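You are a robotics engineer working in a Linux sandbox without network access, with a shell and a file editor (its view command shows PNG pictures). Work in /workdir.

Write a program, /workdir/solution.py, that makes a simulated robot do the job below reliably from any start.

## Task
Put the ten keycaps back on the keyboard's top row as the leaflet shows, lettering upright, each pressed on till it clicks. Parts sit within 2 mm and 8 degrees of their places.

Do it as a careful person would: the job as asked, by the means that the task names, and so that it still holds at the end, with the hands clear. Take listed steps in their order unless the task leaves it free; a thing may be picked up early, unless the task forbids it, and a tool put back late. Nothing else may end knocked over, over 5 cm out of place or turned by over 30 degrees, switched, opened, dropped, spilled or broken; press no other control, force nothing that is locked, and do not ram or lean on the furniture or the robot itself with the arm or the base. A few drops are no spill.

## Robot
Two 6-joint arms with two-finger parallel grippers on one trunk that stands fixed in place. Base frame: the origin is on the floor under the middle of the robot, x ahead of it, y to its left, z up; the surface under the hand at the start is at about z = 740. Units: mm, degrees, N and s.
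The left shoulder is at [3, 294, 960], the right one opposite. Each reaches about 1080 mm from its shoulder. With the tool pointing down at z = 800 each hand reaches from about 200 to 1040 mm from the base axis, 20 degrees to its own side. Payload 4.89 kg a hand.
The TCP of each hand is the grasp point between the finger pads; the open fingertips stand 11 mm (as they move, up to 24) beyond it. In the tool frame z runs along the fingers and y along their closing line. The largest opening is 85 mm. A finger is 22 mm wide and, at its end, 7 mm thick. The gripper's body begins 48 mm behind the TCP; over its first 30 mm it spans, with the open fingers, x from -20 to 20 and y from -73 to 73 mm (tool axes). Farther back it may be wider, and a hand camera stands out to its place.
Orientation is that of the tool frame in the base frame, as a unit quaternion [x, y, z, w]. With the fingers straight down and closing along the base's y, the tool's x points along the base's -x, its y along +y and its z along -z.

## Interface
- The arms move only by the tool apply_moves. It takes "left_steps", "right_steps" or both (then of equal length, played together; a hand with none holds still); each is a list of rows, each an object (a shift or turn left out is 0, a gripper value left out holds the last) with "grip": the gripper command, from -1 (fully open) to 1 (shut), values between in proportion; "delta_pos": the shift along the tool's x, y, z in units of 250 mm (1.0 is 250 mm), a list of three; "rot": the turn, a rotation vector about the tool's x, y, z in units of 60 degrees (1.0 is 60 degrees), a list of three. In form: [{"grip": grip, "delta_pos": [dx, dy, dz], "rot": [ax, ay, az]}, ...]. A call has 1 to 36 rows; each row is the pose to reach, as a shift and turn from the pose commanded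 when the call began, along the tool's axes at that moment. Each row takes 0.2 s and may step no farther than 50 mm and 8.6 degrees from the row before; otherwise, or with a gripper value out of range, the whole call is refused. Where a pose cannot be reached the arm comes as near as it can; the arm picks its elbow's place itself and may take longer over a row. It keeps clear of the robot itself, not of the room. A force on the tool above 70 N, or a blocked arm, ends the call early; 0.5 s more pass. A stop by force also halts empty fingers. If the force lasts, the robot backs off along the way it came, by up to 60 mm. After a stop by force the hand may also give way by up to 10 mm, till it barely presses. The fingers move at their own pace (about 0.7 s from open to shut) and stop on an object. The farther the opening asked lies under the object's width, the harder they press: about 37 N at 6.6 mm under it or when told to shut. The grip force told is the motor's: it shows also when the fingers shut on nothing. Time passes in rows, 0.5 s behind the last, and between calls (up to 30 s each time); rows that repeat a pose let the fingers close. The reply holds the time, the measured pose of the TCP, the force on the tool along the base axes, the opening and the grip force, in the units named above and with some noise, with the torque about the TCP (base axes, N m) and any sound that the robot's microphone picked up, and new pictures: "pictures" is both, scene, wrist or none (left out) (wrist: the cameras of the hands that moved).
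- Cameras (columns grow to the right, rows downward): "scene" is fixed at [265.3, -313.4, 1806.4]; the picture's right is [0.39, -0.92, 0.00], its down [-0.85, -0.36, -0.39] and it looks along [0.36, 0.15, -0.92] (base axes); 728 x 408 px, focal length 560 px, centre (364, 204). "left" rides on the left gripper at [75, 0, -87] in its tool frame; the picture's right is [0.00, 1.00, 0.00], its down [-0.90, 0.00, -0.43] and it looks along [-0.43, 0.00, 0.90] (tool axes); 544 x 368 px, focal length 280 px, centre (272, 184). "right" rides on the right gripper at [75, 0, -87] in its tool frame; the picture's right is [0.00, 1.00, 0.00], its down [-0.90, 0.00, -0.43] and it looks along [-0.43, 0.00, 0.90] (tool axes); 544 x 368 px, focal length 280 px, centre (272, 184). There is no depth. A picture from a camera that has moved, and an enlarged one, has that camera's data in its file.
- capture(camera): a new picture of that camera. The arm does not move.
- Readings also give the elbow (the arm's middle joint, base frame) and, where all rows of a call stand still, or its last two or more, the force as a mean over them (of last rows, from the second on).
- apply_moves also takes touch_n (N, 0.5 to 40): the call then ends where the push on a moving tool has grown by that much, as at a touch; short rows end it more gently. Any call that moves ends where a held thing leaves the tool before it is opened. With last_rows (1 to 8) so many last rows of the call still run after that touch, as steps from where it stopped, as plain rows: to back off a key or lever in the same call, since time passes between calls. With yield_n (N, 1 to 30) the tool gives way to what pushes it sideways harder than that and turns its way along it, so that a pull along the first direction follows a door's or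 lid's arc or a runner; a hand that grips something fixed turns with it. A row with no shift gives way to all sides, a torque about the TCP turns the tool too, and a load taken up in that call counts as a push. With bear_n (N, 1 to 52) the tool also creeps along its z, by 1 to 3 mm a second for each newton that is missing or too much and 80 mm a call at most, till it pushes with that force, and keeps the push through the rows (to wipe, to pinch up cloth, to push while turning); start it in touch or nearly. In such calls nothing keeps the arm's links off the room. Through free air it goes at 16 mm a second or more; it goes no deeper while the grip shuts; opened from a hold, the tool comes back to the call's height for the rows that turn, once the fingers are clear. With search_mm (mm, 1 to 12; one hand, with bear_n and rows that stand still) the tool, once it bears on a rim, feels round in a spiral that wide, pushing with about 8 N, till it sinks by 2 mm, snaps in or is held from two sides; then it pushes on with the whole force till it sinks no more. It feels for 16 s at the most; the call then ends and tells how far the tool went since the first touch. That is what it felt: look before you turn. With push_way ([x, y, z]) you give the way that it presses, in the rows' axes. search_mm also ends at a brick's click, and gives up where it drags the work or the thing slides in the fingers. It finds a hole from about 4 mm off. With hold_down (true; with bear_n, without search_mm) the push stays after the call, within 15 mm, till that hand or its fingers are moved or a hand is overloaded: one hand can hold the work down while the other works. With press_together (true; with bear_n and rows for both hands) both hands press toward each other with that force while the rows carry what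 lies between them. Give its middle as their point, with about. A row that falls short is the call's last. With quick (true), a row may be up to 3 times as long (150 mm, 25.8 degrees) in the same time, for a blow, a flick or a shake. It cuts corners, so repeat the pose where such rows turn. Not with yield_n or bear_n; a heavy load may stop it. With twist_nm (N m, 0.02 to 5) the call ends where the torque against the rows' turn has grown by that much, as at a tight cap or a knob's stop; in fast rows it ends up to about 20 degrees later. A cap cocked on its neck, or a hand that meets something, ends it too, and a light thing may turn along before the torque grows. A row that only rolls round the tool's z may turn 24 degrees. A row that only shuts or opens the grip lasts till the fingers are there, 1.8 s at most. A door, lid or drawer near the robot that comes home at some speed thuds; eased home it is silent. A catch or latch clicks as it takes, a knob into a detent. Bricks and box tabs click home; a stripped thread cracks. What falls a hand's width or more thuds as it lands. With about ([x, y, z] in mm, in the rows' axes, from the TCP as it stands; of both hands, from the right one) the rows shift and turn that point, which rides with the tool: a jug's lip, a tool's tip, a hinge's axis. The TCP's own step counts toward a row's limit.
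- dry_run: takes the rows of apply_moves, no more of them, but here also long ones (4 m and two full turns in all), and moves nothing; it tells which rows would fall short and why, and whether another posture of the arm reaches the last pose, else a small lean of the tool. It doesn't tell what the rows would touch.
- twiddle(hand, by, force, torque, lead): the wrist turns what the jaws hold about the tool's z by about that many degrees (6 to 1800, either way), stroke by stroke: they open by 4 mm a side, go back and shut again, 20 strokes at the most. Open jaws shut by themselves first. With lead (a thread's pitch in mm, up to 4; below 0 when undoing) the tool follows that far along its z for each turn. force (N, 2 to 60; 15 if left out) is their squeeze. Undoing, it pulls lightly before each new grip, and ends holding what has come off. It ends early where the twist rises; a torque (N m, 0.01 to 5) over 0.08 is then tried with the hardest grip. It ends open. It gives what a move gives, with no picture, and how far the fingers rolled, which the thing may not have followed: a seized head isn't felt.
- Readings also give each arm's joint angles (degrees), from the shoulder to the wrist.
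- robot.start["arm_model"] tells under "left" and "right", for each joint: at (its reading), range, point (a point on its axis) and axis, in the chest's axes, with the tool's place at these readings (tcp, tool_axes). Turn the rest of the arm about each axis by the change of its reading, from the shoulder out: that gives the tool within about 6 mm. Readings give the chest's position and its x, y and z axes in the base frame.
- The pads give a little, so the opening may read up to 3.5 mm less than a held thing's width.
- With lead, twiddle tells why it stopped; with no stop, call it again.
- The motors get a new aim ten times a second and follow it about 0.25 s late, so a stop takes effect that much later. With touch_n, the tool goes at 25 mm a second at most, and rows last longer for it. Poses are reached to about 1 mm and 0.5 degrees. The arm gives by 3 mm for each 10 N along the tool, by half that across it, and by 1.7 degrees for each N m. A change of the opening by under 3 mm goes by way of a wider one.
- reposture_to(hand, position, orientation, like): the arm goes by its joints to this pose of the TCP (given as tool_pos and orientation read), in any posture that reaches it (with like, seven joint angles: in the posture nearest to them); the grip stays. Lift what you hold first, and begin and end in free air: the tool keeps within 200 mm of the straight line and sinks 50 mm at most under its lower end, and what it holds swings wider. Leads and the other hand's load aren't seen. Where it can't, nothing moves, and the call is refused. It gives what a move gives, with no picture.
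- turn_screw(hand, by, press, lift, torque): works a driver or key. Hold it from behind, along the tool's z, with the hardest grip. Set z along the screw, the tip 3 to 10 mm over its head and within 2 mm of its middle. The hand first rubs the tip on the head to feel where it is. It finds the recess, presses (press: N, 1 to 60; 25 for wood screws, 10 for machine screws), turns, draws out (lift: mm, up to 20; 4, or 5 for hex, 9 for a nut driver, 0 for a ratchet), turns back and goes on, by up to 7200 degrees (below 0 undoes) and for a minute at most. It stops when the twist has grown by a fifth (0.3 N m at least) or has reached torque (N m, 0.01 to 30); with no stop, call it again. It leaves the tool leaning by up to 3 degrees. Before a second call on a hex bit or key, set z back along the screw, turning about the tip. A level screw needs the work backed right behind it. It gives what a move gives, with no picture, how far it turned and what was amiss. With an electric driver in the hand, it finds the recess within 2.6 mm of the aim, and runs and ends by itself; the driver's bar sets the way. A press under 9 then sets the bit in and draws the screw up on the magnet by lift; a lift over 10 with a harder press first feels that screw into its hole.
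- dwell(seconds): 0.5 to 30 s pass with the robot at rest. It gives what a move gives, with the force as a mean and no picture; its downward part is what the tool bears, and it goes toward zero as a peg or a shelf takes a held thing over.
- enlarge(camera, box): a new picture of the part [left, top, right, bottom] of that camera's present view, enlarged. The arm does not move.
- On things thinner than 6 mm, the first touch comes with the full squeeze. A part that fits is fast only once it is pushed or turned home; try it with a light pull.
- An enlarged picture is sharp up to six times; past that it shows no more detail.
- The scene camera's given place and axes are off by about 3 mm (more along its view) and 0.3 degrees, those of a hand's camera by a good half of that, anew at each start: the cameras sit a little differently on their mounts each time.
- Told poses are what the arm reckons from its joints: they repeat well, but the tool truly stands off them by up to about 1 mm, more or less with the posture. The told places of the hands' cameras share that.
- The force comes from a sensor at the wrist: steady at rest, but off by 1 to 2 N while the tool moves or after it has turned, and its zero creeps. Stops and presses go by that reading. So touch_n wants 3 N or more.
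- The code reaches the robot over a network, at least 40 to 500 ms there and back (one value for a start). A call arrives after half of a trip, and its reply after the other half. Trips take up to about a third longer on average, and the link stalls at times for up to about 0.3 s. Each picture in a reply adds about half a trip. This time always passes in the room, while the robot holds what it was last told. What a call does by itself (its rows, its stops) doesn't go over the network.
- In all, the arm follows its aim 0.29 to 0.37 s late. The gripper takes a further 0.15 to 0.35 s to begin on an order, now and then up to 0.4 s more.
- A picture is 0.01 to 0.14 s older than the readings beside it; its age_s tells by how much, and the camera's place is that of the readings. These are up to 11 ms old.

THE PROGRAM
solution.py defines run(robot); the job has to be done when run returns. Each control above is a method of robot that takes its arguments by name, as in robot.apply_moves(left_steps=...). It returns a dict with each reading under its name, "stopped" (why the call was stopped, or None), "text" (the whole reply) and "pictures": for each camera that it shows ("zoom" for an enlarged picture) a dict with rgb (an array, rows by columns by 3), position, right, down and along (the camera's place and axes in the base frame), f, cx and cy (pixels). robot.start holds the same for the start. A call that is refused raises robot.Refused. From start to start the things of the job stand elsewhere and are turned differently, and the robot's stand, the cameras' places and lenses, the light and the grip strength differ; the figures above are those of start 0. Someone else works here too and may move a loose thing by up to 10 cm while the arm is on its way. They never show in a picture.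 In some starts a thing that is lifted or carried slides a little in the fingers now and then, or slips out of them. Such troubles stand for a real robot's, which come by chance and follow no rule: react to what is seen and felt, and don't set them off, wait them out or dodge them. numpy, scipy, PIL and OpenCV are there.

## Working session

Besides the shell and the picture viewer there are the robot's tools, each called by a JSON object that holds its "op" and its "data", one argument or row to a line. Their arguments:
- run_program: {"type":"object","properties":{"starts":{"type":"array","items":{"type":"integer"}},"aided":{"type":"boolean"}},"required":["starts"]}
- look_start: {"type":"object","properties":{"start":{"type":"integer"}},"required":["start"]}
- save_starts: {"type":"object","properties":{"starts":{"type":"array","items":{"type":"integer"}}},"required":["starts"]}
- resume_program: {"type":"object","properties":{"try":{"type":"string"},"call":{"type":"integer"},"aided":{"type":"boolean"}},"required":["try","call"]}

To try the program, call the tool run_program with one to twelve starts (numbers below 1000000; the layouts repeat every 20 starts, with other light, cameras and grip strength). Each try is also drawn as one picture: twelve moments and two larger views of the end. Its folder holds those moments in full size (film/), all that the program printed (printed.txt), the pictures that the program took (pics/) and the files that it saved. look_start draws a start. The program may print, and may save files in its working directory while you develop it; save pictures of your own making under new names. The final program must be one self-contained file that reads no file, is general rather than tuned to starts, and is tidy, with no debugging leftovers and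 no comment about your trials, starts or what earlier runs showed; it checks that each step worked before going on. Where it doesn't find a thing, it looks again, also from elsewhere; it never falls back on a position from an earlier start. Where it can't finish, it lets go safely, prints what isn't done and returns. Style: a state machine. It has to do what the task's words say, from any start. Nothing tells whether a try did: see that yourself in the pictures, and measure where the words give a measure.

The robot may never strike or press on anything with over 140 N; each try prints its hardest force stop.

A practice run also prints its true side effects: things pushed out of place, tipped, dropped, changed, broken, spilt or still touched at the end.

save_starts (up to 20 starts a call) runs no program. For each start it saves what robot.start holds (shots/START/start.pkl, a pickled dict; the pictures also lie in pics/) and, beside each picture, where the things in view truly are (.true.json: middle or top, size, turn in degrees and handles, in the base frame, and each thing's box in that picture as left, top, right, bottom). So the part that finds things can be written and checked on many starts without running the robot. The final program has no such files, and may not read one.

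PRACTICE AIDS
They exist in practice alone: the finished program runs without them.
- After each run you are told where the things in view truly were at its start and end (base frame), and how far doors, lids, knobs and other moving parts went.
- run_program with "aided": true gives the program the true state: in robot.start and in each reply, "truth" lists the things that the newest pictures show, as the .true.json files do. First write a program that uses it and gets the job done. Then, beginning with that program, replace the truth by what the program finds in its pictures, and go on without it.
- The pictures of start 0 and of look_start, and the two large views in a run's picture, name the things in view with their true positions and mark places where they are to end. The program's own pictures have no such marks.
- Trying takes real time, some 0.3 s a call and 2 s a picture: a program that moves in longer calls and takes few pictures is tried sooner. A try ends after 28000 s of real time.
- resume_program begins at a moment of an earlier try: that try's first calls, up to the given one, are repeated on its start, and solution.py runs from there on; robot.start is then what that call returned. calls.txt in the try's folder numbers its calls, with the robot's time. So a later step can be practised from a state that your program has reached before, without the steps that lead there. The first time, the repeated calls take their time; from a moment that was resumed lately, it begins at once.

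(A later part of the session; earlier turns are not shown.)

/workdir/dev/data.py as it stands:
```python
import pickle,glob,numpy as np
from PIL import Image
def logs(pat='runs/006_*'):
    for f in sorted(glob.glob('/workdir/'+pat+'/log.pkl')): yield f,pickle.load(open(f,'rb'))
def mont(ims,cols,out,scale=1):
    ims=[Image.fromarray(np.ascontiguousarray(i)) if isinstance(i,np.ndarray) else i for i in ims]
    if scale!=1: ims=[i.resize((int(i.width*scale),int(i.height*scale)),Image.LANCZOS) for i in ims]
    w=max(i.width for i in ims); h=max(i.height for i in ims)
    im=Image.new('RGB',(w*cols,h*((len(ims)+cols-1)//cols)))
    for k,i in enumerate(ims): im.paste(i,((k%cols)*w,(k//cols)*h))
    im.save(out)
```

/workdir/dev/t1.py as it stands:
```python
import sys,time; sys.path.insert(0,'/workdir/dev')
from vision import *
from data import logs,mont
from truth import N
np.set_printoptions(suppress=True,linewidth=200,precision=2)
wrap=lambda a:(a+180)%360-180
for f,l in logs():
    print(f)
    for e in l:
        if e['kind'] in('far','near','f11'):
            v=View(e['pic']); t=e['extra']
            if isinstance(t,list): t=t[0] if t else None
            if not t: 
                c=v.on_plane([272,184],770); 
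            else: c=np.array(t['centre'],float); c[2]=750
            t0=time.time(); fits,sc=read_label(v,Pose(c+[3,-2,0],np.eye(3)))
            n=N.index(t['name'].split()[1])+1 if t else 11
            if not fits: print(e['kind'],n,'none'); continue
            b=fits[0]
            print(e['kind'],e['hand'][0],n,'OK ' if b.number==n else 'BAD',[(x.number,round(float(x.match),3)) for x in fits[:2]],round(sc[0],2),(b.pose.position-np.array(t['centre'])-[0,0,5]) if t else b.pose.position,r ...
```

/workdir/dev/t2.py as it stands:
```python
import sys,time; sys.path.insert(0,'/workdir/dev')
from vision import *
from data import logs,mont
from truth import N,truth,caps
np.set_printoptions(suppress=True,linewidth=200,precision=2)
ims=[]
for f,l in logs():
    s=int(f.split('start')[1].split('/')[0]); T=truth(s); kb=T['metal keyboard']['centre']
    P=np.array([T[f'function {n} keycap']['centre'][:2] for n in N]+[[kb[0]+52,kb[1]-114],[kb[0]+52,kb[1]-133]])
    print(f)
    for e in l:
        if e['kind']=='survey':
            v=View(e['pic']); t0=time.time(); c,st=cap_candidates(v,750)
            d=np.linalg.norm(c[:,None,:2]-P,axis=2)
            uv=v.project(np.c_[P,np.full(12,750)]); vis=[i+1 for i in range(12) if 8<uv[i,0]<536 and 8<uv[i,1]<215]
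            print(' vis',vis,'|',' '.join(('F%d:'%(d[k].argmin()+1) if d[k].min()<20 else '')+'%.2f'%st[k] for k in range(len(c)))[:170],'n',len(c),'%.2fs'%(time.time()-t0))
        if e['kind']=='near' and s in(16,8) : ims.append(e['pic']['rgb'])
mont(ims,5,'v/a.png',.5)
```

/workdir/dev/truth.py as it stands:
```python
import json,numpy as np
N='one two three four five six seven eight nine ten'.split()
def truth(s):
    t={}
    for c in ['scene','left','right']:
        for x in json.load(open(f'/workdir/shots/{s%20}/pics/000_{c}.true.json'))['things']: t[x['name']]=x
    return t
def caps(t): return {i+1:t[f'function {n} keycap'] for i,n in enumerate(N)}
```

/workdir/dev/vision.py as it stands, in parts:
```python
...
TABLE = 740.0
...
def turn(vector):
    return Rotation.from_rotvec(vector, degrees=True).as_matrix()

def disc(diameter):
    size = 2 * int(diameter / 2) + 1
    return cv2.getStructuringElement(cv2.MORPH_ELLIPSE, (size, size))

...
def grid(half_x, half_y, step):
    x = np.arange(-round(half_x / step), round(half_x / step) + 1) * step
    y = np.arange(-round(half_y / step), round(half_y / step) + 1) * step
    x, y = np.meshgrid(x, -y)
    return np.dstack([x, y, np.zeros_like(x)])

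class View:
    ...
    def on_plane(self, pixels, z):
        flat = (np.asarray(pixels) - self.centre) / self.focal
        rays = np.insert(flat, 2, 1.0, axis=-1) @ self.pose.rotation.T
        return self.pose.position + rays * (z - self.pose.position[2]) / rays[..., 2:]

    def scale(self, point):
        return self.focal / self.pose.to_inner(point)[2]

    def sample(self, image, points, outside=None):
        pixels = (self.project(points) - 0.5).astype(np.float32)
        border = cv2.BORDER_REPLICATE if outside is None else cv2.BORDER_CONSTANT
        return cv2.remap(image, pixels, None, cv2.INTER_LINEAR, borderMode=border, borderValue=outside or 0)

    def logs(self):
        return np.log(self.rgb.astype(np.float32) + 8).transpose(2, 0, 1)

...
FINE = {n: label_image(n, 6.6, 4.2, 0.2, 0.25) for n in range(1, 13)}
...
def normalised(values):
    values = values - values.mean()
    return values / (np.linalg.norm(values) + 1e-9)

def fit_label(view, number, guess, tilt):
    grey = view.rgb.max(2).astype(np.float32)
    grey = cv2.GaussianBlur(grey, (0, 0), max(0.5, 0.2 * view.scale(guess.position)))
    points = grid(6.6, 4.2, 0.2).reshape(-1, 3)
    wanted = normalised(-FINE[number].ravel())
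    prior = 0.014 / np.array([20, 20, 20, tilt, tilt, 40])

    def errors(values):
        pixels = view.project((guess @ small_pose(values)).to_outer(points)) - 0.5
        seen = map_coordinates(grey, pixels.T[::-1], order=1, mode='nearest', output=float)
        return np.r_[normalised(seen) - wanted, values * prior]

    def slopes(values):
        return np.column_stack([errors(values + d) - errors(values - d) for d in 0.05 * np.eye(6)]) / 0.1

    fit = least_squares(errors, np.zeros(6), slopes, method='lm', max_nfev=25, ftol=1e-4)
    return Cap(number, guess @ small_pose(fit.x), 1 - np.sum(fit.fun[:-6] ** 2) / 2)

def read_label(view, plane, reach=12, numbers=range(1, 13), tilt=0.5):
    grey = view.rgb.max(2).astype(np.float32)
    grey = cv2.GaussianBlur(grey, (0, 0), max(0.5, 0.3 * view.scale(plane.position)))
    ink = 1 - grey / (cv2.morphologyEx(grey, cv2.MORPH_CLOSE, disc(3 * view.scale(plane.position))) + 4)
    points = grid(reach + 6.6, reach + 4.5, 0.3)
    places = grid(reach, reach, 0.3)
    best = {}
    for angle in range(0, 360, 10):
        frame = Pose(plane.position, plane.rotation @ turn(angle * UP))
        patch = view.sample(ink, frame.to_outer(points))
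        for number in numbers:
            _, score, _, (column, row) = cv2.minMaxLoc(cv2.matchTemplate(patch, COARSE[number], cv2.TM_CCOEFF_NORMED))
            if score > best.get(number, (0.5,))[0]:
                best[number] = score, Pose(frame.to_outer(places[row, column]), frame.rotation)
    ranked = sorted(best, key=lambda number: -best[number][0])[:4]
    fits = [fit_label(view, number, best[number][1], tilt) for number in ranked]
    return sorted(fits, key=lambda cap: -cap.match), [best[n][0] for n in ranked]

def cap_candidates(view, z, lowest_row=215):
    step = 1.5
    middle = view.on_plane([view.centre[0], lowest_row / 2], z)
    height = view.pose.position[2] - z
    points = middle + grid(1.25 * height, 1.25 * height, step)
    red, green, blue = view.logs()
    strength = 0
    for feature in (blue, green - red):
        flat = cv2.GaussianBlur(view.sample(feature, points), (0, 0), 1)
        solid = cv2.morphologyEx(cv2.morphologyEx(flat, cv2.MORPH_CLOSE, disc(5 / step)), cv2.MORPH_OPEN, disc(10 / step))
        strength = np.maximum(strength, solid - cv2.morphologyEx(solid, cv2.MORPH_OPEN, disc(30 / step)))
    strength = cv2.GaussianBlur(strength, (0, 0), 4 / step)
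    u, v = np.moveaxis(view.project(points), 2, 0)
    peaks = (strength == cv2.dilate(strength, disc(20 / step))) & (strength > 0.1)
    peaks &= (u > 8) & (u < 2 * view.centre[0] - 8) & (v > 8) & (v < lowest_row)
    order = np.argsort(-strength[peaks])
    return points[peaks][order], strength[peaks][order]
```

View /workdir/v/a.png

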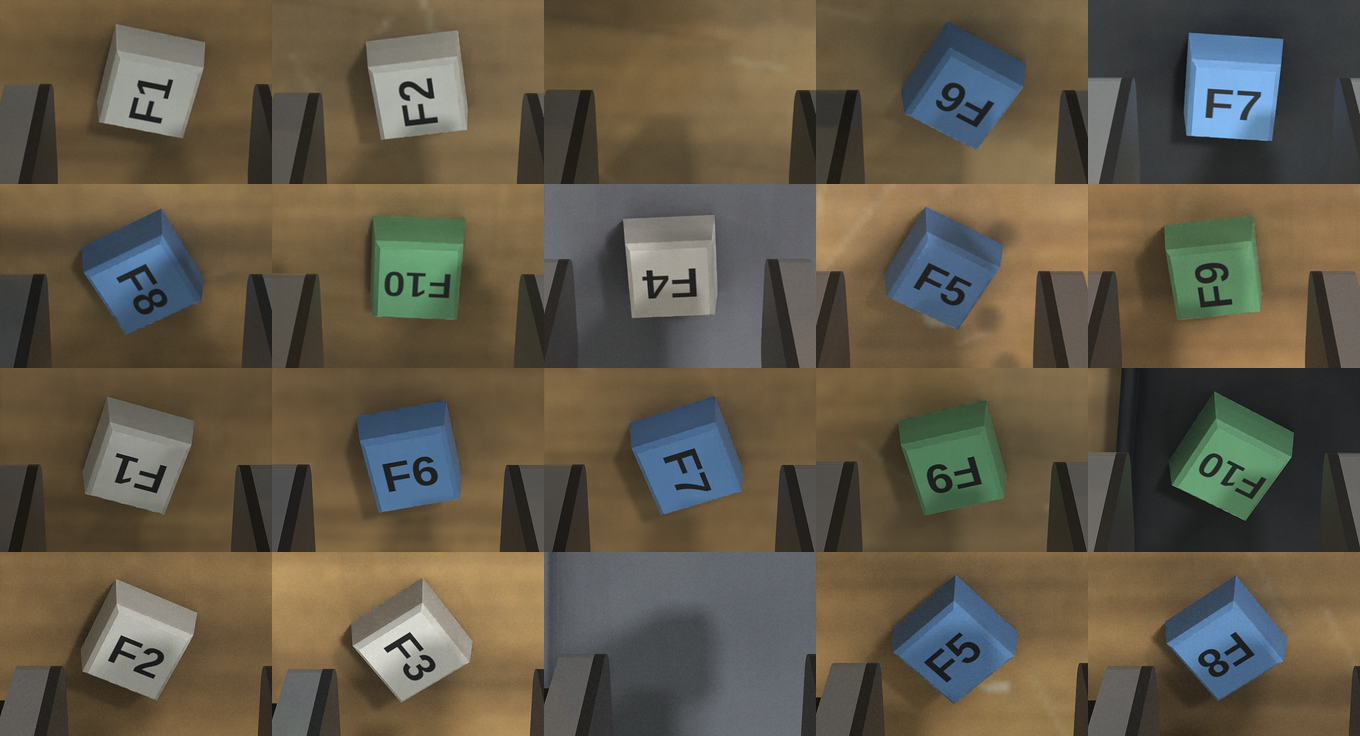

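```bash
cd /workdir && python3 - <<'E'
s=open('dev/vision.py').read()
s=s.replace('''def fit_label(view, number, guess, tilt):
    grey = view.rgb.max(2).astype(np.float32)
    grey = cv2.GaussianBlur(grey, (0, 0), max(0.5, 0.2 * view.scale(guess.position)))
    points = grid(6.6, 4.2, 0.2).reshape(-1, 3)
    wanted = normalised(-FINE[number].ravel())
''','''def fit_label(view, ink, number, guess, tilt):
    points = grid(6.6, 4.2, 0.2).reshape(-1, 3)
    wanted = normalised(FINE[number].ravel())
''').replace("map_coordinates(grey,","map_coordinates(ink,")
s=s.replace('''    grey = view.rgb.max(2).astype(np.float32)
    grey = cv2.GaussianBlur(grey, (0, 0), max(0.5, 0.3 * view.scale(plane.position)))
    ink = 1 - grey / (cv2.morphologyEx(grey, cv2.MORPH_CLOSE, disc(3 * view.scale(plane.position))) + 4)
''','''    scale = view.scale(plane.position)
    grey = cv2.GaussianBlur(view.rgb.max(2).astype(np.float32), (0, 0), max(0.5, 0.1 * scale))
    ink = 1 - grey / (cv2.morphologyEx(grey, cv2.MORPH_CLOSE, disc(3 * scale)) + 4)
    ink = cv2.GaussianBlur(ink, (0, 0), 0.2 * scale)
''').replace("fit_label(view, number, best","fit_label(view, ink, number, best")
s=s.replace("step = 1.5","step = 2.0").replace('''        flat = cv2.GaussianBlur(view.sample(feature, points), (0, 0), 1)
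        solid = cv2.morphologyEx(cv2.morphologyEx(flat, cv2.MORPH_CLOSE, disc(5 / step)), cv2.MORPH_OPEN, disc(10 / step))
''','''        solid = cv2.medianBlur(cv2.medianBlur(view.sample(feature, points), 5), 5)
''')
open('dev/vision.py','w').write(s)
E
python3 dev/t1.py | grep -v '^far' | cut -c1-110; python3 dev/t2.py | cut -c1-190
```

```text
/workdir/runs/006_start1/log.pkl
near l 1 OK  [(1, 0.999), (3, 0.85)] 0.95 [ 0.71 -0.58 -0.72] 0.7 0.20s
near l 2 OK  [(2, 0.999), (3, 0.893)] 0.94 [ 0.8  -0.73 -1.03] 0.4 0.17s
near l 3 OK  [(3, 0.999), (8, 0.93)] 0.96 [ 0.18 -0.68 -0.8 ] 0.3 0.21s
near l 4 OK  [(4, 0.999), (8, 0.787)] 0.94 [ 0.92 -1.   -0.71] 0.2 0.24s
near l 6 OK  [(6, 0.999), (8, 0.946)] 0.92 [ 0.2  -0.55 -0.32] 0.6 0.17s
near l 7 OK  [(7, 0.999), (2, 0.864)] 0.96 [ 0.44 -0.62 -0.63] 0.0 0.22s
near l 9 OK  [(9, 0.999), (8, 0.919)] 0.97 [ 1.03 -0.33 -0.8 ] 0.2 0.16s
near l 10 OK  [(10, 0.999), (12, 0.855)] 0.99 [ 0.61 -0.93 -0.39] 0.4 0.19s
near r 5 OK  [(5, 0.999), (6, 0.947)] 0.94 [1.04 1.46 0.53] 0.1 0.18s
near r 8 OK  [(8, 0.999), (6, 0.947)] 0.92 [0.31 0.99 0.66] 0.1 0.17s
f11 r 11 BAD [(12, 0.999), (11, 0.875)] 0.96 [633.21 -96.96 771.67] 0.2 0.29s
/workdir/runs/006_start14/log.pkl
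near l 1 OK  [(1, 0.999), (3, 0.845)] 0.97 [ 2.13  3.72 -0.95] 0.1 0.27s
near l 6 OK  [(6, 0.999), (8, 0.947)] 0.98 [ 2.04  3.67 -1.34] -0.5 0.19s
near l 7 OK  [(7, 0.999), (2, 0.865)] 0.93 [ 2.    3.82 -1.35] 0.2 0.18s
near l 10 OK  [(10, 0.999), (12, 0.853)] 0.9 [ 2.34  3.19 -1.59] -0.2 0.21s
near r 2 OK  [(2, 0.998), (3, 0.895)] 0.99 [ 2.35  0.68 -0.96] -0.2 0.16s
near r 3 OK  [(3, 0.999), (8, 0.931)] 0.96 [ 1.78  0.35 -0.37] -0.5 0.18s
near r 4 OK  [(4, 0.999), (8, 0.788)] 0.97 [ 1.13  0.42 -0.21] 0.4 0.19s
near r 5 OK  [(5, 0.999), (6, 0.946)] 0.92 [ 1.75 -0.34 -0.41] 0.2 0.16s
near r 8 OK  [(8, 0.999), (6, 0.946)] 0.97 [ 2.26 -0.13 -0.26] 0.2 0.15s
near r 9 OK  [(9, 0.999), (8, 0.919)] 0.98 [ 1.23  0.13 -0.37] 0.3 0.14s
f11 r 11 OK  [(11, 0.999), (12, 0.999)] 0.98 [ 684.72 -179.35  771.18] -0.0 0.23s
/workdir/runs/006_start16/log.pkl
near l 1 OK  [(1, 0.999), (3, 0.847)] 0.96 [-0.71  1.98  1.18] 0.1 0.21s
near l 2 OK  [(2, 0.998), (3, 0.893)] 0.97 [-0.64  1.41  1.03] -0.1 0.22s
near 3 none
near l 6 OK  [(6, 0.999), (8, 0.946)] 0.98 [-0.53  1.39  1.78] -0.0 0.15s
near l 7 OK  [(7, 0.999), (2, 0.862)] 0.91 [-0.46  1.1   1.53] -0.2 0.23s
near l 8 OK  [(8, 0.999), (6, 0.945)] 0.97 [0.16 0.92 1.04] -0.2 0.17s
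near l 10 OK  [(10, 0.998), (12, 0.848)] 0.95 [-1.14  1.25  1.16] 0.3 0.27s
near r 4 OK  [(4, 0.999), (8, 0.785)] 0.96 [ 2.32 -2.19 -1.98] -0.1 0.26s
near r 5 OK  [(5, 0.999), (6, 0.947)] 0.97 [ 2.27 -2.01 -1.88] -0.2 0.19s
near r 9 OK  [(9, 0.998), (8, 0.917)] 0.95 [ 2.33 -2.57 -1.94] -0.1 0.24s
f11 r 11 OK  [(11, 0.999), (12, 0.999)] 0.97 [ 735.36 -181.71  769.09] 0.0 0.20s
/workdir/runs/006_start4/log.pkl
near l 1 OK  [(1, 0.999), (3, 0.844)] 0.98 [ 1.48 -1.48 -2.62] -0.1 0.24s
near l 5 OK  [(5, 0.999), (6, 0.945)] 0.92 [ 1.45 -1.43 -3.31] -0.5 0.19s
near l 6 OK  [(6, 0.999), (8, 0.946)] 0.97 [ 0.88 -1.47 -3.03] -0.5 0.14s
near l 7 OK  [(7, 0.999), (2, 0.867)] 0.95 [ 1.8  -1.55 -2.85] 0.4 0.20s
near l 10 OK  [(10, 0.999), (12, 0.852)] 0.95 [ 1.18 -1.54 -3.23] -0.1 0.21s
near r 2 OK  [(2, 0.999), (3, 0.895)] 0.97 [ 0.34 -0.82  0.66] -0.5 0.16s
near r 3 OK  [(3, 0.999), (8, 0.932)] 0.93 [ 0.25 -0.45  1.19] 0.5 0.14s
near r 4 OK  [(4, 0.999), (8, 0.781)] 0.94 [ 0.65 -0.84  1.14] 0.4 0.26s
near r 8 OK  [(8, 0.999), (6, 0.947)] 0.97 [ 0.79 -1.05  1.23] -0.3 0.15s
near r 9 OK  [(9, 0.999), (8, 0.916)] 0.95 [ 0.59 -0.46  1.88] 0.4 0.15s
f11 r 11 OK  [(11, 0.999), (12, 0.999)] 0.98 [ 683.28 -129.67  772.66] 0.0 0.21s
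/workdir/runs/006_start8/log.pkl
near l 1 OK  [(1, 1.0), (3, 0.843)] 0.97 [ 0.95 -0.33  0.16] -0.2 0.24s
near l 6 OK  [(6, 0.999), (8, 0.948)] 0.98 [1.39 0.15 0.18] -0.3 0.17s
near l 7 OK  [(7, 0.999), (2, 0.867)] 0.98 [ 0.97  0.7  -0.14] -0.3 0.20s
near l 9 OK  [(9, 0.999), (8, 0.919)] 0.95 [ 1.41 -0.02  0.53] -0.4 0.17s
near l 10 OK  [(10, 0.999), (12, 0.852)] 0.94 [ 1.47  0.47 -0.14] -0.4 0.25s
near r 2 OK  [(2, 0.999), (3, 0.896)] 0.93 [0.75 0.3  2.46] 0.0 0.18s
near r 3 OK  [(3, 0.999), (8, 0.932)] 0.92 [0.48 0.97 2.76] 0.3 0.19s
near 4 none
near r 5 OK  [(5, 0.999), (6, 0.948)] 0.93 [0.18 0.63 3.06] -0.1 0.19s
near r 8 OK  [(8, 0.999), (6, 0.945)] 0.94 [0.28 0.23 2.77] 0.1 0.16s
f11 r 11 BAD [(12, 0.999), (11, 0.874)] 0.95 [783.12 -97.5  773.99] 0.2 0.30s
/workdir/runs/006_start1/log.pkl
 vis [1, 2, 6, 7] | F6:1.24 F7:0.64 F2:0.63 F1:0.61 0.26 0.14 0.13 0.13 0.12 0.12 0.12 0.12 0.12 0.12 0.12 0.11 0.10 0.10 0.10 n 19 0.04s
 vis [4, 6, 9] | F6:1.24 F4:0.69 F9:0.56 0.45 0.44 0.40 0.39 0.39 0.36 0.36 0.35 0.32 0.28 0.26 0.25 0.25 0.25 0.24 0.24 0.23 0.23 0.23 0.23 0.22 0.22 0.22 0.21 0.21 0.20 0.19 0.19 0.19 0 n 
 vis [9, 10] | 0.67 0.63 0.61 0.59 F9:0.54 F10:0.51 0.50 0.44 0.25 0.24 0.22 0.22 0.21 0.19 0.18 0.18 0.17 0.15 0.14 0.14 0.14 0.13 0.12 0.11 0.11 0.11 0.10 n 27 0.03s
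 vis [4, 5, 9, 10, 11, 12] | 0.97 0.95 0.90 0.89 0.85 0.81 0.78 0.73 F4:0.69 F5:0.69 0.64 0.63 0.58 0.56 F10:0.51 F9:0.48 0.42 F12:0.33 0.26 0.20 0.19 0.18 0.17 0.16 0.16 0.16 0.15 0.15 0.15
 vis [4, 5, 8, 9, 11, 12] | F4:0.69 F5:0.60 0.59 0.58 0.57 0.57 0.56 0.55 0.55 0.54 0.53 F10:0.52 F9:0.50 0.49 0.49 0.49 0.49 0.48 0.47 0.46 0.46 0.42 0.41 F8:0.41 0.39 F11:0.39 F12:0.38 0.3
 vis [1, 2, 3, 7] | F2:0.63 F1:0.62 F7:0.58 F3:0.54 0.47 0.23 0.22 0.16 0.12 0.12 0.11 0.11 n 12 0.03s
 vis [] | 0.33 0.28 0.28 0.10 0.10 0.10 n 6 0.03s
 vis [4, 5, 8, 11, 12] | F4:0.70 F12:0.69 0.67 F5:0.66 0.59 F8:0.40 0.34 F11:0.33 0.33 0.33 0.27 0.17 0.17 0.16 0.16 0.16 0.15 0.14 0.12 0.11 0.11 0.11 0.10 n 23 0.03s
 vis [5, 12] | F12:0.63 0.58 F5:0.57 0.55 0.16 0.15 0.14 0.13 0.12 0.11 0.10 0.10 n 12 0.04s
/workdir/runs/006_start14/log.pkl
 vis [1, 10] | F1:0.50 F10:0.49 0.15 0.15 0.14 0.14 0.14 0.13 0.12 0.12 0.12 0.12 0.11 0.11 0.11 n 15 0.03s
 vis [6, 7] | F7:1.22 F6:1.22 0.53 0.40 0.38 0.36 0.34 0.33 0.32 0.30 0.29 0.29 0.29 0.28 0.27 0.21 0.19 0.15 0.13 0.13 0.11 0.11 0.10 n 23 0.03s
 vis [] | 0.50 0.38 0.34 0.31 0.30 0.30 0.26 0.23 0.23 0.18 0.17 0.14 0.13 0.13 0.13 0.11 0.11 0.10 n 18 0.03s
 vis [2, 5, 9, 11, 12] | 0.70 0.69 0.69 0.68 0.67 0.67 F5:0.64 F2:0.64 F9:0.56 0.55 0.53 0.47 0.46 0.46 0.43 F11:0.41 F12:0.41 0.40 0.39 0.38 0.35 0.30 0.29 0.28 0.27 0.27 0.27 0.26 0.26 0.2
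 vis [2, 4, 7, 10, 11, 12] | F7:1.18 F4:0.65 0.63 0.63 0.63 0.62 0.62 0.62 0.61 0.60 F2:0.59 0.59 0.56 0.56 0.55 0.55 0.54 0.54 0.53 0.51 0.50 0.50 0.49 0.49 0.47 0.47 0.47 0.46 0.45 0.44 0.
 vis [1, 4, 8, 10] | F8:0.62 F4:0.57 F1:0.49 F10:0.45 0.12 0.10 0.10 0.10 n 8 0.03s
 vis [4, 8, 10] | F4:0.62 F8:0.53 F10:0.45 0.15 0.11 0.11 0.10 n 7 0.03s
 vis [2, 3, 4, 11, 12] | F3:0.75 F2:0.68 0.52 0.51 0.45 0.43 F12:0.43 0.42 0.41 0.40 F4:0.40 0.38 0.37 0.37 0.37 F12:0.37 0.36 0.35 0.35 0.35 0.34 0.34 0.34 0.34 F11:0.34 0.33 0.33 0.33 0.33
 vis [2, 5, 9, 11, 12] | F12:0.80 0.73 0.69 F5:0.61 0.60 F2:0.59 0.54 F9:0.48 0.48 0.37 0.37 0.36 0.35 0.21 0.20 0.20 0.20 0.18 0.16 0.15 0.15 0.14 0.14 0.14 0.13 0.13 0.13 0.11 0.10 n 29 0.
/workdir/runs/006_start16/log.pkl
 vis [3, 6] | F3:0.63 F6:0.54 0.37 0.16 0.15 0.15 0.13 0.13 0.13 0.13 0.13 0.12 0.11 0.11 0.11 0.10 n 16 0.04s
 vis [7] | F7:1.22 0.48 0.42 0.42 0.37 0.37 0.36 0.35 0.35 0.35 0.30 0.30 0.30 0.28 0.28 0.26 0.26 0.26 0.26 0.26 0.25 0.25 0.20 0.18 0.14 0.13 0.13 0.12 0.12 0.12 0.12 0.11 0.11 0. n 37 0.0
 vis [1, 7, 8] | F7:1.09 F1:0.72 F8:0.70 0.55 0.53 0.49 0.34 0.31 0.27 0.25 0.25 0.23 0.23 0.23 0.20 0.14 0.11 0.11 0.11 n 19 0.04s
 vis [7, 8, 11, 12] | F7:1.09 F8:0.66 0.61 0.53 0.52 0.51 0.50 0.50 0.50 0.49 0.48 0.47 0.46 0.46 0.45 0.45 0.45 0.45 0.45 0.44 0.44 0.43 0.42 0.42 0.41 0.41 F12:0.40 0.40 0.40 0.40 0.40 0.3
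 vis [2, 3, 4, 5, 7, 11, 12] | F7:1.12 F2:0.62 0.60 F5:0.57 F3:0.56 0.54 F4:0.44 F12:0.41 F12:0.41 0.40 0.39 0.39 0.38 0.38 0.38 0.35 0.34 0.34 0.34 0.32 0.32 0.32 0.31 0.31 0.31 0.31 0.31 0
 vis [3, 5, 6] | F6:0.59 F3:0.57 F5:0.54 0.31 0.17 0.16 0.15 0.13 0.12 0.11 0.10 n 11 0.04s
 vis [3, 5] | F5:0.59 F3:0.52 0.13 0.11 0.11 0.11 0.11 0.11 0.11 0.10 n 10 0.03s
 vis [4, 5, 9, 11, 12] | 0.66 0.63 F9:0.51 F4:0.47 F5:0.44 0.37 0.36 0.36 0.36 0.34 0.34 0.34 0.34 0.33 0.32 0.32 0.32 0.31 0.31 0.31 0.31 F11:0.31 0.30 0.30 0.30 0.30 0.30 0.29 0.29 0.29 0.
 vis [4, 9, 11, 12] | 0.61 F12:0.53 F9:0.49 F4:0.48 0.46 0.46 0.43 0.41 0.41 0.41 0.40 0.40 0.38 0.37 0.36 0.35 0.33 0.33 0.32 0.31 0.28 0.28 0.27 0.25 0.25 0.20 0.17 0.17 0.16 0.16 0.15 0.1
/workdir/runs/006_start4/log.pkl
 vis [1, 7] | F7:0.57 F1:0.55 0.14 0.14 0.13 0.13 0.12 0.11 0.11 0.10 n 10 0.04s
 vis [6] | F6:1.15 0.60 0.47 0.36 0.28 0.26 0.26 0.25 0.25 0.25 0.25 0.24 0.24 0.24 0.24 0.24 0.24 0.23 0.23 0.23 0.23 0.23 0.22 0.22 0.22 0.21 0.20 0.20 0.18 0.16 0.15 0.15 0.14 0. n 39 0.0
 vis [5, 6, 10] | F6:1.10 F5:0.73 F10:0.53 0.42 0.41 0.35 0.33 0.33 0.33 0.31 0.30 0.29 0.29 0.29 0.26 0.25 0.25 0.23 0.18 0.17 0.15 0.15 0.15 0.12 0.11 0.10 n 26 0.03s
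 vis [2, 5, 6, 10, 11, 12] | F6:1.02 0.79 F2:0.70 F5:0.64 0.64 0.62 0.59 F10:0.52 0.46 0.41 0.40 0.39 F11:0.39 0.37 F12:0.36 0.35 0.31 0.30 0.29 0.27 0.26 0.26 0.25 0.25 0.25 0.25 0.25 0.25 
 vis [2, 3, 4, 6, 9, 11, 12] | F6:1.06 F2:0.68 F3:0.65 F4:0.60 F11:0.57 0.51 0.50 F12:0.47 0.44 0.43 0.42 0.42 0.41 0.41 0.41 0.40 0.40 0.40 0.39 0.39 0.38 0.38 0.38 0.37 0.37 0.37 0.37 0.37
 vis [1, 3, 4, 7, 8] | F4:0.66 F3:0.59 F7:0.58 F8:0.52 F1:0.49 0.11 0.11 n 7 0.03s
 vis [3, 4, 8] | F4:0.58 F3:0.56 F8:0.43 0.16 0.15 0.11 n 6 0.03s
 vis [2, 3, 9, 11, 12] | F2:0.63 0.62 0.54 F12:0.54 0.53 0.48 F3:0.45 0.45 0.44 0.40 0.38 F11:0.38 0.37 0.36 F11:0.36 0.35 0.34 0.33 0.33 0.33 F9:0.30 0.28 0.27 0.16 0.16 0.15 0.13 0.12 0.11
 vis [2, 9, 11, 12] | F12:0.84 0.70 F2:0.61 0.60 0.59 0.47 0.42 0.41 F9:0.28 0.26 0.18 0.18 0.17 0.15 0.15 0.15 0.15 0.14 0.13 0.13 0.13 0.13 0.13 0.12 0.12 0.11 0.11 0.10 n 28 0.03s
/workdir/runs/006_start8/log.pkl
 vis [] | 0.21 0.16 0.14 0.13 0.13 0.13 0.12 0.12 0.12 0.12 0.11 0.11 0.11 0.11 0.11 0.10 n 16 0.03s
 vis [9, 10] | F10:0.81 0.55 0.52 0.52 0.51 0.51 F9:0.51 0.51 0.50 0.50 0.48 0.48 0.47 0.45 0.44 0.42 0.41 0.36 0.34 0.33 0.33 0.32 0.21 0.20 0.20 0.19 0.17 0.14 0.14 0.14 0.13 0.12 0.1 n 43
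 vis [1, 6, 7] | F1:0.69 F7:0.64 F6:0.57 0.53 0.50 0.49 0.49 0.48 0.48 0.47 0.47 0.43 0.42 0.42 0.42 0.42 0.41 0.40 0.39 0.38 0.35 0.34 0.34 0.33 0.32 0.31 0.30 0.28 0.27 0.25 0.25 0.24 0 n 
 vis [1, 2, 3, 4, 7, 8, 11, 12] | 0.69 F8:0.68 F2:0.65 F7:0.64 F1:0.63 0.60 0.59 0.58 F3:0.57 0.57 0.57 0.57 0.56 0.56 0.56 0.56 0.56 0.53 0.53 0.52 0.52 0.52 0.50 0.50 0.50 F4:0.50 0.49 0.4
 vis [4, 9, 10] | F10:0.71 F5:0.65 F4:0.52 0.49 0.48 F9:0.45 0.40 0.38 0.37 0.37 0.35 0.35 0.34 0.33 0.33 0.33 0.33 0.32 0.30 0.29 0.29 0.29 0.28 0.27 0.27 0.26 0.26 0.25 0.25 0.23 0.23 0. n
 vis [] | 0.22 0.21 0.20 0.16 0.14 0.12 0.12 0.11 0.11 0.10 0.10 n 11 0.03s
 vis [] | 0.23 0.12 0.11 0.10 n 4 0.03s
 vis [4, 5] | F5:0.62 0.51 0.46 F4:0.42 0.39 0.36 0.33 0.31 F4:0.30 0.21 0.20 0.16 0.13 0.11 0.11 n 15 0.03s
 vis [2, 3, 4, 5, 8, 11, 12] | F2:0.75 F8:0.70 0.64 F5:0.63 0.62 F3:0.62 0.61 0.58 F11:0.50 F4:0.44 0.44 0.37 0.23 0.23 0.18 0.17 0.17 0.16 0.16 0.16 0.13 0.11 0.11 0.11 n 24 0.03s
```

```bash
cd /workdir && python3 - <<'E'
s=open('dev/vision.py').read()
s=s.replace('''    for feature in (blue, green - red):
        solid = cv2.medianBlur(cv2.medianBlur(view.sample(feature, points), 5), 5)
        strength = np.maximum(strength, solid - cv2.morphologyEx(solid, cv2.MORPH_OPEN, disc(30 / step)))
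''','''    for feature in (blue, green - red + 3):
        flat = np.uint8(np.clip(40 * view.sample(feature, points), 0, 255))
        solid = cv2.morphologyEx(cv2.medianBlur(flat, 5), cv2.MORPH_OPEN, disc(10 / step))
        ground = np.maximum(cv2.medianBlur(flat, 21), cv2.morphologyEx(solid, cv2.MORPH_OPEN, disc(28 / step)))
        strength = np.maximum(strength, (solid.astype(np.float32) - ground) / 40)
''').replace("strength > 0.1)","strength > 0.15)")
open('dev/vision.py','w').write(s)
E
python3 dev/t2.py | cut -c1-190
```

```text
/workdir/runs/006_start1/log.pkl
 vis [1, 2, 6, 7] | F6:1.20 F7:0.65 F2:0.61 F1:0.58 0.17 n 5 0.04s
 vis [4, 6, 9] | F6:1.19 F4:0.66 F9:0.55 0.21 0.21 0.17 0.16 0.16 n 8 0.03s
 vis [9, 10] | F9:0.55 F10:0.52 0.39 0.33 0.32 0.28 0.19 0.19 0.15 n 9 0.03s
 vis [4, 5, 9, 10, 11, 12] | F5:0.68 F4:0.66 0.54 F10:0.52 F9:0.50 0.49 0.49 0.48 0.44 0.40 0.39 0.37 0.36 0.36 F11:0.30 0.30 F12:0.30 0.28 0.21 0.16 n 20 0.03s
 vis [4, 5, 8, 9, 11, 12] | F4:0.61 F5:0.60 F10:0.52 F9:0.51 0.41 F11:0.38 F8:0.37 0.37 F12:0.34 0.27 0.24 0.18 0.17 n 13 0.03s
 vis [1, 2, 3, 7] | F2:0.60 F1:0.59 F3:0.54 F7:0.52 0.26 0.17 n 6 0.03s
 vis [] | 0.23 0.15 n 2 0.03s
 vis [4, 5, 8, 11, 12] | F5:0.65 F4:0.64 F12:0.42 F8:0.39 0.39 0.39 0.36 0.30 F11:0.28 0.17 n 10 0.03s
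 vis [5, 12] | F5:0.57 0.52 0.46 F12:0.43 n 4 0.03s
/workdir/runs/006_start14/log.pkl
 vis [1, 10] | F1:0.49 F10:0.49 n 2 0.03s
 vis [6, 7] | F6:1.21 F7:1.15 0.26 0.22 0.19 0.19 0.17 0.16 n 8 0.03s
 vis [] | 0.31 0.30 0.24 0.19 0.17 0.16 0.16 n 7 0.03s
 vis [2, 5, 9, 11, 12] | F2:0.61 F5:0.61 F9:0.56 0.54 0.54 0.40 0.39 F12:0.37 F11:0.37 0.31 0.29 0.26 0.25 0.25 0.23 0.23 0.20 0.19 0.19 0.18 0.17 0.15 n 22 0.03s
 vis [2, 4, 7, 10, 11, 12] | F7:1.04 F4:0.62 F2:0.53 F10:0.40 0.38 0.37 F11:0.35 F12:0.33 0.23 F11:0.22 0.22 F12:0.20 0.18 0.17 0.16 0.15 0.15 n 17 0.03s
 vis [1, 4, 8, 10] | F4:0.59 F8:0.57 F1:0.50 F10:0.44 n 4 0.03s
 vis [4, 8, 10] | F4:0.58 F8:0.52 F10:0.46 n 3 0.03s
 vis [2, 3, 4, 11, 12] | F3:0.73 F2:0.66 F4:0.40 F12:0.29 F11:0.28 0.23 F12:0.20 n 7 0.03s
 vis [2, 5, 9, 11, 12] | F2:0.59 0.59 F5:0.58 F9:0.50 0.46 0.44 F12:0.43 0.38 0.30 F11:0.28 F12:0.27 n 11 0.03s
/workdir/runs/006_start16/log.pkl
 vis [3, 6] | F3:0.59 F6:0.53 0.29 0.15 n 4 0.03s
 vis [7] | F7:1.19 0.43 0.27 0.26 0.26 0.24 0.24 0.23 0.21 0.20 0.16 0.15 0.15 n 13 0.03s
 vis [1, 7, 8] | F7:1.07 F1:0.72 F8:0.66 0.48 0.44 0.26 0.16 n 7 0.03s
 vis [7, 8, 11, 12] | F7:1.07 F8:0.63 F12:0.37 F12:0.36 0.36 0.31 0.24 0.24 0.19 0.18 0.18 0.17 0.16 0.15 n 14 0.03s
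 vis [2, 3, 4, 5, 7, 11, 12] | F7:1.11 F2:0.60 F5:0.58 F3:0.52 F4:0.40 0.32 F11:0.26 F12:0.21 0.20 0.18 0.17 n 11 0.03s
 vis [3, 5, 6] | F6:0.54 F5:0.53 F3:0.52 0.26 n 4 0.03s
 vis [3, 5] | F5:0.55 F3:0.49 n 2 0.03s
 vis [4, 5, 9, 11, 12] | F9:0.51 F5:0.43 F4:0.40 F11:0.24 0.23 0.21 0.19 0.19 0.18 n 9 0.03s
 vis [4, 9, 11, 12] | F9:0.48 F4:0.43 0.33 F11:0.28 F12:0.28 F12:0.27 0.18 0.18 0.18 0.17 0.16 n 11 0.03s
/workdir/runs/006_start4/log.pkl
 vis [1, 7] | F7:0.57 F1:0.52 0.39 n 3 0.03s
 vis [6] | F6:1.15 0.27 0.21 0.20 0.18 0.18 0.18 0.17 0.17 0.16 0.15 0.15 n 12 0.03s
 vis [5, 6, 10] | F6:1.11 F5:0.68 F10:0.53 0.36 0.28 0.18 0.18 0.18 0.17 0.16 0.16 n 11 0.03s
 vis [2, 5, 6, 10, 11, 12] | F6:1.02 F2:0.64 F5:0.63 F10:0.52 0.36 0.36 F12:0.33 F11:0.31 0.28 0.27 0.23 0.18 0.16 n 13 0.03s
 vis [2, 3, 4, 6, 9, 11, 12] | F6:1.07 F2:0.65 F3:0.57 F4:0.56 F11:0.48 F12:0.40 0.33 F9:0.31 0.23 0.22 0.20 0.19 0.18 0.16 n 14 0.03s
 vis [1, 3, 4, 7, 8] | F4:0.64 F3:0.57 F7:0.56 F8:0.51 F1:0.49 n 5 0.03s
 vis [3, 4, 8] | F4:0.54 F3:0.50 F8:0.44 n 3 0.03s
 vis [2, 3, 9, 11, 12] | F2:0.57 F3:0.45 F12:0.31 F11:0.30 F11:0.30 F9:0.30 0.30 0.24 0.19 0.18 0.18 0.17 0.16 n 13 0.03s
 vis [2, 9, 11, 12] | F2:0.53 F12:0.52 0.40 0.40 F11:0.32 F12:0.29 F9:0.28 0.24 n 8 0.03s
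/workdir/runs/006_start8/log.pkl
 vis [] |  n 0 0.03s
 vis [9, 10] | F10:0.78 F9:0.51 0.28 0.26 0.25 0.22 0.21 0.16 n 8 0.03s
 vis [1, 6, 7] | F1:0.65 F7:0.64 F6:0.58 0.28 0.22 0.16 n 6 0.03s
 vis [1, 2, 3, 4, 7, 8, 11, 12] | F8:0.66 F1:0.63 F7:0.59 F2:0.58 F3:0.50 F4:0.47 0.44 F11:0.37 F12:0.37 0.24 0.24 0.21 0.20 0.18 0.15 n 15 0.03s
 vis [4, 9, 10] | F10:0.68 F5:0.61 F4:0.49 F9:0.44 0.26 0.25 0.23 0.21 0.17 0.17 n 10 0.03s
 vis [] | 0.16 0.16 0.15 0.15 n 4 0.03s
 vis [] |  n 0 0.03s
 vis [4, 5] | F5:0.60 F4:0.42 0.30 0.22 0.16 n 5 0.03s
 vis [2, 3, 4, 5, 8, 11, 12] | F2:0.71 F8:0.70 F5:0.60 F3:0.55 F12:0.44 0.41 F4:0.39 0.39 0.37 F11:0.34 0.32 0.24 n 12 0.03s
```

```bash
cd /workdir && cat >> dev/vision.py <<'E'

PITCH = 19.05
SLOT = {n: PITCH * (n - 1 + (n - 1) // 4 / 2) for n in range(1, 13)}
STEM_Z = TABLE + 22.5

def red_spots(view, lowest_row=215):
    red, green, _ = cv2.GaussianBlur(view.rgb.astype(np.float32), (0, 0), 0.8).transpose(2, 0, 1)
    redness = np.maximum(red - 1.75 * green - 8, 0)
    count, labels, stats, _ = cv2.connectedComponentsWithStats(np.uint8(redness > 0))
    spots = []
    for index in range(1, count):
        left, top, width, height, area = stats[index]
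        if left > 1 and top > 1 and left + width < red.shape[1] - 1 and top + height < lowest_row:
            rows, columns = np.nonzero(labels == index)
            pixel = np.array([columns.mean(), rows.mean()]) + 0.5
            size = np.sqrt(area) / view.scale(view.on_plane(pixel, STEM_Z))
            spots.append((*pixel,size))
    return np.reshape(spots, (-1, 3))
E
cat > dev/t3.py <<'E'
import sys,time; sys.path.insert(0,'/workdir/dev')
from vision import *
from data import logs,mont
from truth import N,truth,caps
np.set_printoptions(suppress=True,linewidth=200,precision=1)
ims=[];maps=[]
for f,l in logs():
    s=int(f.split('start')[1].split('/')[0]); T=truth(s); kb=T['metal keyboard']['centre']
    print(f)
    vals=[]
    for e in l:
        if e['kind'] in('kb','survey'):
            v=View(e['pic']); sp=red_spots(v)
            P=v.on_plane(sp[:,:2],STEM_Z)[:,:2]-[kb[0]+52.4,kb[1]+95.25]
            if e['kind']=='kb':
                o=np.argsort(-P[:,1]); print(e['kind'],e['hand'][0],' '.join('(%.1f,%.1f|%.1f)'%(P[k,0],-P[k,1],sp[k,2]) for k in o))
                im=v.rgb.copy()
                for u in sp: cv2.circle(im,(int(u[0]),int(u[1])),1,(0,255,0),-1)
                if s in(4,8): ims.append(im)
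            elif len(sp): print('  su',len(sp),sp[:,2].round(1))
        if e['kind']=='survey':
            r,g,b=v.logs()
            pts=np.array([kb[0],kb[1],740])+grid(640,420,2)@turn([0,0,-90]).T
            w=cv2.GaussianBlur(r-b,(0,0),1)
            vals.append(v.sample(w,pts,outside=-1.0)); print('   median',np.round(np.percentile(w[:200],[50,75,90]),2).tolist(),end='')
    print()
    m=np.max(vals,0); maps.append(cv2.applyColorMap(np.uint8(np.clip((m+.2)*220,0,255)),cv2.COLORMAP_JET)[...,::-1])
mont(ims,4,'v/b.png',.7)
mont(maps,2,'v/a.png',1)
E
python3 dev/t3.py | cut -c1-330
```

```text
/workdir/runs/006_start1/log.pkl
   median [0.45, 0.48, 0.5]  su 11 [2.8 9.8 9.6 8.3 8.9 8.8 8.6 4.5 9.8 1.8 1.8]
   median [0.43, 0.5, 0.52]  su 6 [3.4 9.1 9.8 9.6 8.9 2.8]
   median [0.48, 0.52, 0.53]  su 12 [1.8 8.7 7.6 8.4 8.  6.8 8.5 7.3 7.5 7.  6.5 2.8]
   median [0.47, 0.52, 0.55]  su 11 [5.4 8.3 8.2 7.7 7.8 7.6 7.3 7.4 6.7 6.9 6.6]
   median [0.05, 0.48, 0.53]   median [0.44, 0.47, 0.5]   median [0.47, 0.55, 0.58]  su 1 [8.1]
   median [0.46, 0.58, 0.6]   median [0.53, 0.59, 0.61]kb l (-1.0,-32.7|1.4) (3.3,-32.5|2.1) (7.6,-32.2|0.8) (-5.0,-32.1|1.8) (0.8,1.2|7.7) (1.0,20.2|8.0) (1.1,38.8|7.8) (1.2,57.9|7.8) (1.3,86.7|8.3) (1.3,105.6|8.4) (1.4,124.7|8.2) (1.3,143.8|8.3) (1.4,172.6|8.3) (1.3,191.2|8.5)
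kb l (-1.5,-43.9|0.6) (2.6,-41.4|1.2) (0.4,-41.4|1.2) (-1.9,-41.3|1.4) (-1.9,-38.6|0.9) (0.2,-38.4|1.0) (1.4,-36.8|0.9) (-1.3,-36.5|0.9) (-0.2,-33.3|2.4) (0.5,0.1|7.8) (0.5,18.9|7.7) (0.7,37.7|8.0)
kb r (1.6,-34.9|7.6) (0.7,-2.0|7.9) (0.8,17.0|8.1) (0.8,36.1|7.7) (0.9,55.2|7.8) (0.8,84.2|8.5) (0.8,103.3|8.4) (0.8,122.8|8.3) (0.9,141.9|8.3) (0.8,170.3|8.8) (0.7,189.2|8.8)
kb r (0.4,142.2|6.9) (0.4,170.6|7.5) (0.4,189.1|7.7)
kb r (0.9,83.7|8.4) (0.9,102.0|8.9) (0.9,121.8|8.4) (0.9,140.9|7.9) (0.9,169.4|7.7) (1.1,188.4|7.4)

/workdir/runs/006_start14/log.pkl
   median [0.6, 0.63, 0.66]  su 5 [17.2  8.8 10.  10.1  9.8]
   median [0.59, 0.64, 0.68]  su 1 [18.3]
   median [0.58, 0.68, 0.7]  su 11 [14.3  9.1  9.   8.6  8.5  8.5  8.5  8.7  8.5  8.2  8.3]
   median [0.2, 0.67, 0.7]  su 11 [14.   7.8  7.2  8.1  7.6  8.2  7.9  7.7  5.9  5.9  5.5]
   median [0.45, 0.6, 0.65]   median [0.6, 0.63, 0.65]   median [0.53, 0.59, 0.62]  su 6 [6.2 6.4 7.4 8.8 9.  7.3]
   median [0.45, 0.61, 0.63]  su 4 [6.8 7.2 9.9 9.9]
   median [0.58, 0.63, 0.65]kb l (2.5,-42.0|16.3) (4.4,-30.6|0.8) (2.8,-2.9|8.6) (2.9,15.6|8.6) (2.9,34.5|8.4) (3.0,53.5|8.3) (2.8,81.9|8.5) (2.8,100.8|8.4) (2.8,119.8|8.5) (2.8,138.8|8.4) (2.6,167.2|8.7) (2.6,185.9|8.7)
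kb l (4.9,-37.2|15.9) (5.0,0.9|7.8) (5.0,19.7|8.0) (4.8,38.3|8.0)
kb r (2.2,-32.2|8.3) (1.8,-0.1|7.9) (1.9,18.8|8.1) (1.9,37.9|8.0) (1.9,56.8|8.2) (2.0,85.7|8.1) (2.0,104.9|7.9) (2.1,123.7|8.4) (2.1,142.8|8.5) (1.8,171.4|8.9) (1.8,190.3|8.9)
kb r (1.3,170.2|7.6) (1.6,188.6|8.6)
kb r (2.3,86.1|8.6) (2.2,104.0|9.0) (2.2,123.5|8.4) (2.3,142.9|8.0) (2.3,171.2|7.7) (2.4,190.0|7.8)

/workdir/runs/006_start16/log.pkl
   median [0.49, 0.52, 0.54]   median [0.48, 0.52, 0.55]  su 5 [ 8.3 10.5  1.2  1.7  2.1]
   median [0.47, 0.55, 0.58]  su 12 [9.  8.7 8.5 8.8 8.8 8.8 8.6 8.4 8.  8.  1.2 1.2]
   median [-0.04, 0.55, 0.58]  su 1 [4.8]
   median [0.44, 0.49, 0.52]   median [0.48, 0.51, 0.53]   median [0.51, 0.59, 0.61]   median [0.48, 0.59, 0.62]  su 5 [ 7.7  8.1  9.   9.5 10.2]
   median [0.58, 0.62, 0.63]kb l (-0.2,-50.7|0.8) (1.4,-36.9|0.8) (-3.8,-36.7|1.8) (5.7,-36.3|3.1) (-0.3,-2.1|7.5) (-0.5,16.6|7.4) (-0.1,35.9|8.2) (0.0,54.7|7.6) (0.0,83.8|7.9) (0.1,103.2|8.3) (0.1,123.1|7.9) (0.0,142.0|8.2) (0.1,170.4|8.5) (0.1,189.5|8.5)
kb l (5.8,-45.1|0.4) (3.6,-42.7|1.0) (5.8,-42.4|1.2) (1.2,-42.3|1.3) (3.9,-39.9|0.6) (1.2,-39.5|0.9) (4.5,-37.7|0.9) (1.9,-37.3|0.9) (9.4,-36.2|0.6) (2.4,-34.5|2.2) (4.3,-33.2|1.0) (3.5,-0.1|7.9) (3.4,19.0|8.0) (3.3,37.9|7.9)
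kb r (2.5,-28.2|8.8) (2.6,3.2|8.1) (2.6,21.9|8.1) (2.7,40.8|8.4) (2.7,59.6|8.3) (2.7,88.2|8.4) (2.8,107.1|8.1) (2.8,126.0|8.4) (2.8,144.7|8.5) (2.7,173.1|8.7) (2.8,192.0|8.9)
kb r (3.7,170.2|6.6) (3.7,188.7|7.4)
kb r (2.3,90.1|8.5) (2.3,108.2|9.0) (2.3,127.4|8.4) (2.3,146.1|8.0) (2.3,173.9|7.6) (2.3,192.6|7.6)

/workdir/runs/006_start4/log.pkl
   median [0.49, 0.52, 0.54]  su 8 [ 8.9 10.   8.2  9.4  9.1  8.4  3.7  4.6]
   median [0.47, 0.52, 0.56]  su 6 [ 8.1 10.9 10.7 10.4  2.7  3.1]
   median [0.52, 0.57, 0.58]  su 11 [4.  8.7 8.6 8.1 8.4 8.2 8.5 8.2 8.5 7.7 7.4]
   median [0.5, 0.56, 0.58]  su 13 [6.9 7.3 7.2 6.2 7.8 7.5 7.6 7.8 5.1 5.1 7.2 6.5 1.9]
   median [0.38, 0.49, 0.54]   median [0.49, 0.52, 0.54]   median [0.45, 0.52, 0.54]  su 4 [6.7 7.2 9.  8.7]
   median [0.39, 0.53, 0.56]  su 2 [7.6 7.8]
   median [0.5, 0.55, 0.57]kb l (1.0,-45.2|0.8) (3.4,-41.1|0.8) (1.8,-36.6|0.8) (4.2,-35.7|0.8) (1.6,-31.1|5.9) (1.1,1.9|7.6) (1.2,20.7|8.3) (1.2,39.5|8.5) (1.3,58.0|8.1) (1.3,86.4|8.5) (1.2,105.4|8.3) (1.3,124.3|8.1) (1.3,143.0|8.0) (1.3,171.0|8.5) (1.3,189.8|8.4)
kb l (-3.8,-43.8|0.4) (5.0,-43.8|1.0) (-1.9,-42.3|1.0) (2.1,-40.9|1.9) (-2.3,-40.1|1.6) (-0.0,-40.1|1.4) (0.6,-36.5|1.8) (-1.8,-36.1|1.9) (-0.7,-31.9|2.7) (3.2,-30.7|0.7) (-0.1,0.8|7.8) (-0.2,19.2|7.9) (-0.2,37.7|7.9)
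kb r (-2.3,-33.8|4.3) (6.2,-33.6|3.8) (1.2,-0.3|7.7) (1.2,18.8|7.9) (1.2,38.0|8.0) (1.3,57.2|7.9) (1.3,86.2|8.1) (1.4,105.5|8.2) (1.2,124.8|8.5) (1.1,143.9|8.5) (1.2,172.6|8.8) (1.1,191.7|9.0)
kb r (0.6,171.6|7.5) (0.6,189.8|7.5)
kb r (1.3,84.7|8.5) (1.4,103.2|9.0) (1.4,122.7|8.7) (1.3,142.1|7.8) (1.3,170.6|7.5) (1.5,189.8|7.3)

/workdir/runs/006_start8/log.pkl
   median [0.47, 0.51, 0.53]   median [0.48, 0.53, 0.55]  su 10 [7.5 9.8 9.8 9.5 8.3 8.4 8.1 7.9 3.8 3.6]
   median [0.5, 0.55, 0.57]  su 13 [6.9 3.7 7.2 6.2 6.5 7.1 7.8 7.7 7.2 7.6 6.8 7.3 1.8]
   median [-0.04, 0.52, 0.57]   median [0.46, 0.5, 0.54]   median [0.46, 0.51, 0.54]   median [0.41, 0.52, 0.57]   median [0.46, 0.55, 0.57]  su 1 [7.5]
   median [0.42, 0.57, 0.59]kb l (1.8,-48.9|0.8) (5.7,-47.6|1.4) (3.3,-43.8|0.8) (2.6,-40.4|0.8) (4.1,-40.0|0.8) (4.9,-38.6|0.8) (1.9,-34.3|6.5) (1.5,-0.7|7.6) (1.3,18.3|7.5) (1.8,36.8|7.2) (1.3,56.0|7.2) (1.8,85.1|8.1) (1.7,104.3|7.8) (1.7,123.8|7.5) (1.6,142.9|7.7) (1.6,171.1|8.3) (1.6,190.2|8.4)
kb l (2.4,-45.4|3.3) (8.1,-43.8|0.8) (-5.3,-43.4|0.8) (-3.3,-41.6|1.2) (2.4,-41.1|1.3) (4.6,-41.1|1.3) (0.0,-41.0|1.6) (7.9,-41.0|2.0) (-5.2,-40.1|0.6) (-3.9,-39.1|1.2) (5.9,-38.6|1.6) (8.3,-38.4|1.4) (-0.1,-38.0|1.1) (3.1,-37.4|1.5) (-3.8,-36.9|1.4) (1.1,-36.4|1.4) (5.8,-35.3|1.8) (-5.3,-35.0|0.5) (8.0,-34.1|0.5) (-3.5,-32.9|2.
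kb r (3.3,-51.5|0.8) (0.9,-51.2|1.2) (5.0,-49.9|1.7) (3.4,-46.5|0.8) (-6.2,-44.9|3.4) (1.3,-44.3|1.2) (0.9,-41.7|0.8) (3.9,-40.3|1.4) (0.9,-40.0|0.8) (2.2,-35.5|7.8) (-6.3,-33.3|0.8) (1.5,-2.5|7.8) (1.5,16.8|8.1) (1.3,36.0|7.9) (1.5,55.2|7.6) (1.7,84.4|7.5) (1.8,104.3|7.3) (1.8,123.4|7.9) (1.6,142.6|8.1) (1.3,171.7|8.2) (1.1,190
kb r (1.5,141.4|7.1) (1.6,170.4|7.7) (1.3,188.9|7.4)
kb r (1.6,82.1|8.7) (1.6,100.9|9.0) (1.6,120.9|8.4) (1.6,140.1|7.9) (1.6,169.3|7.7) (1.7,188.6|7.3)
```

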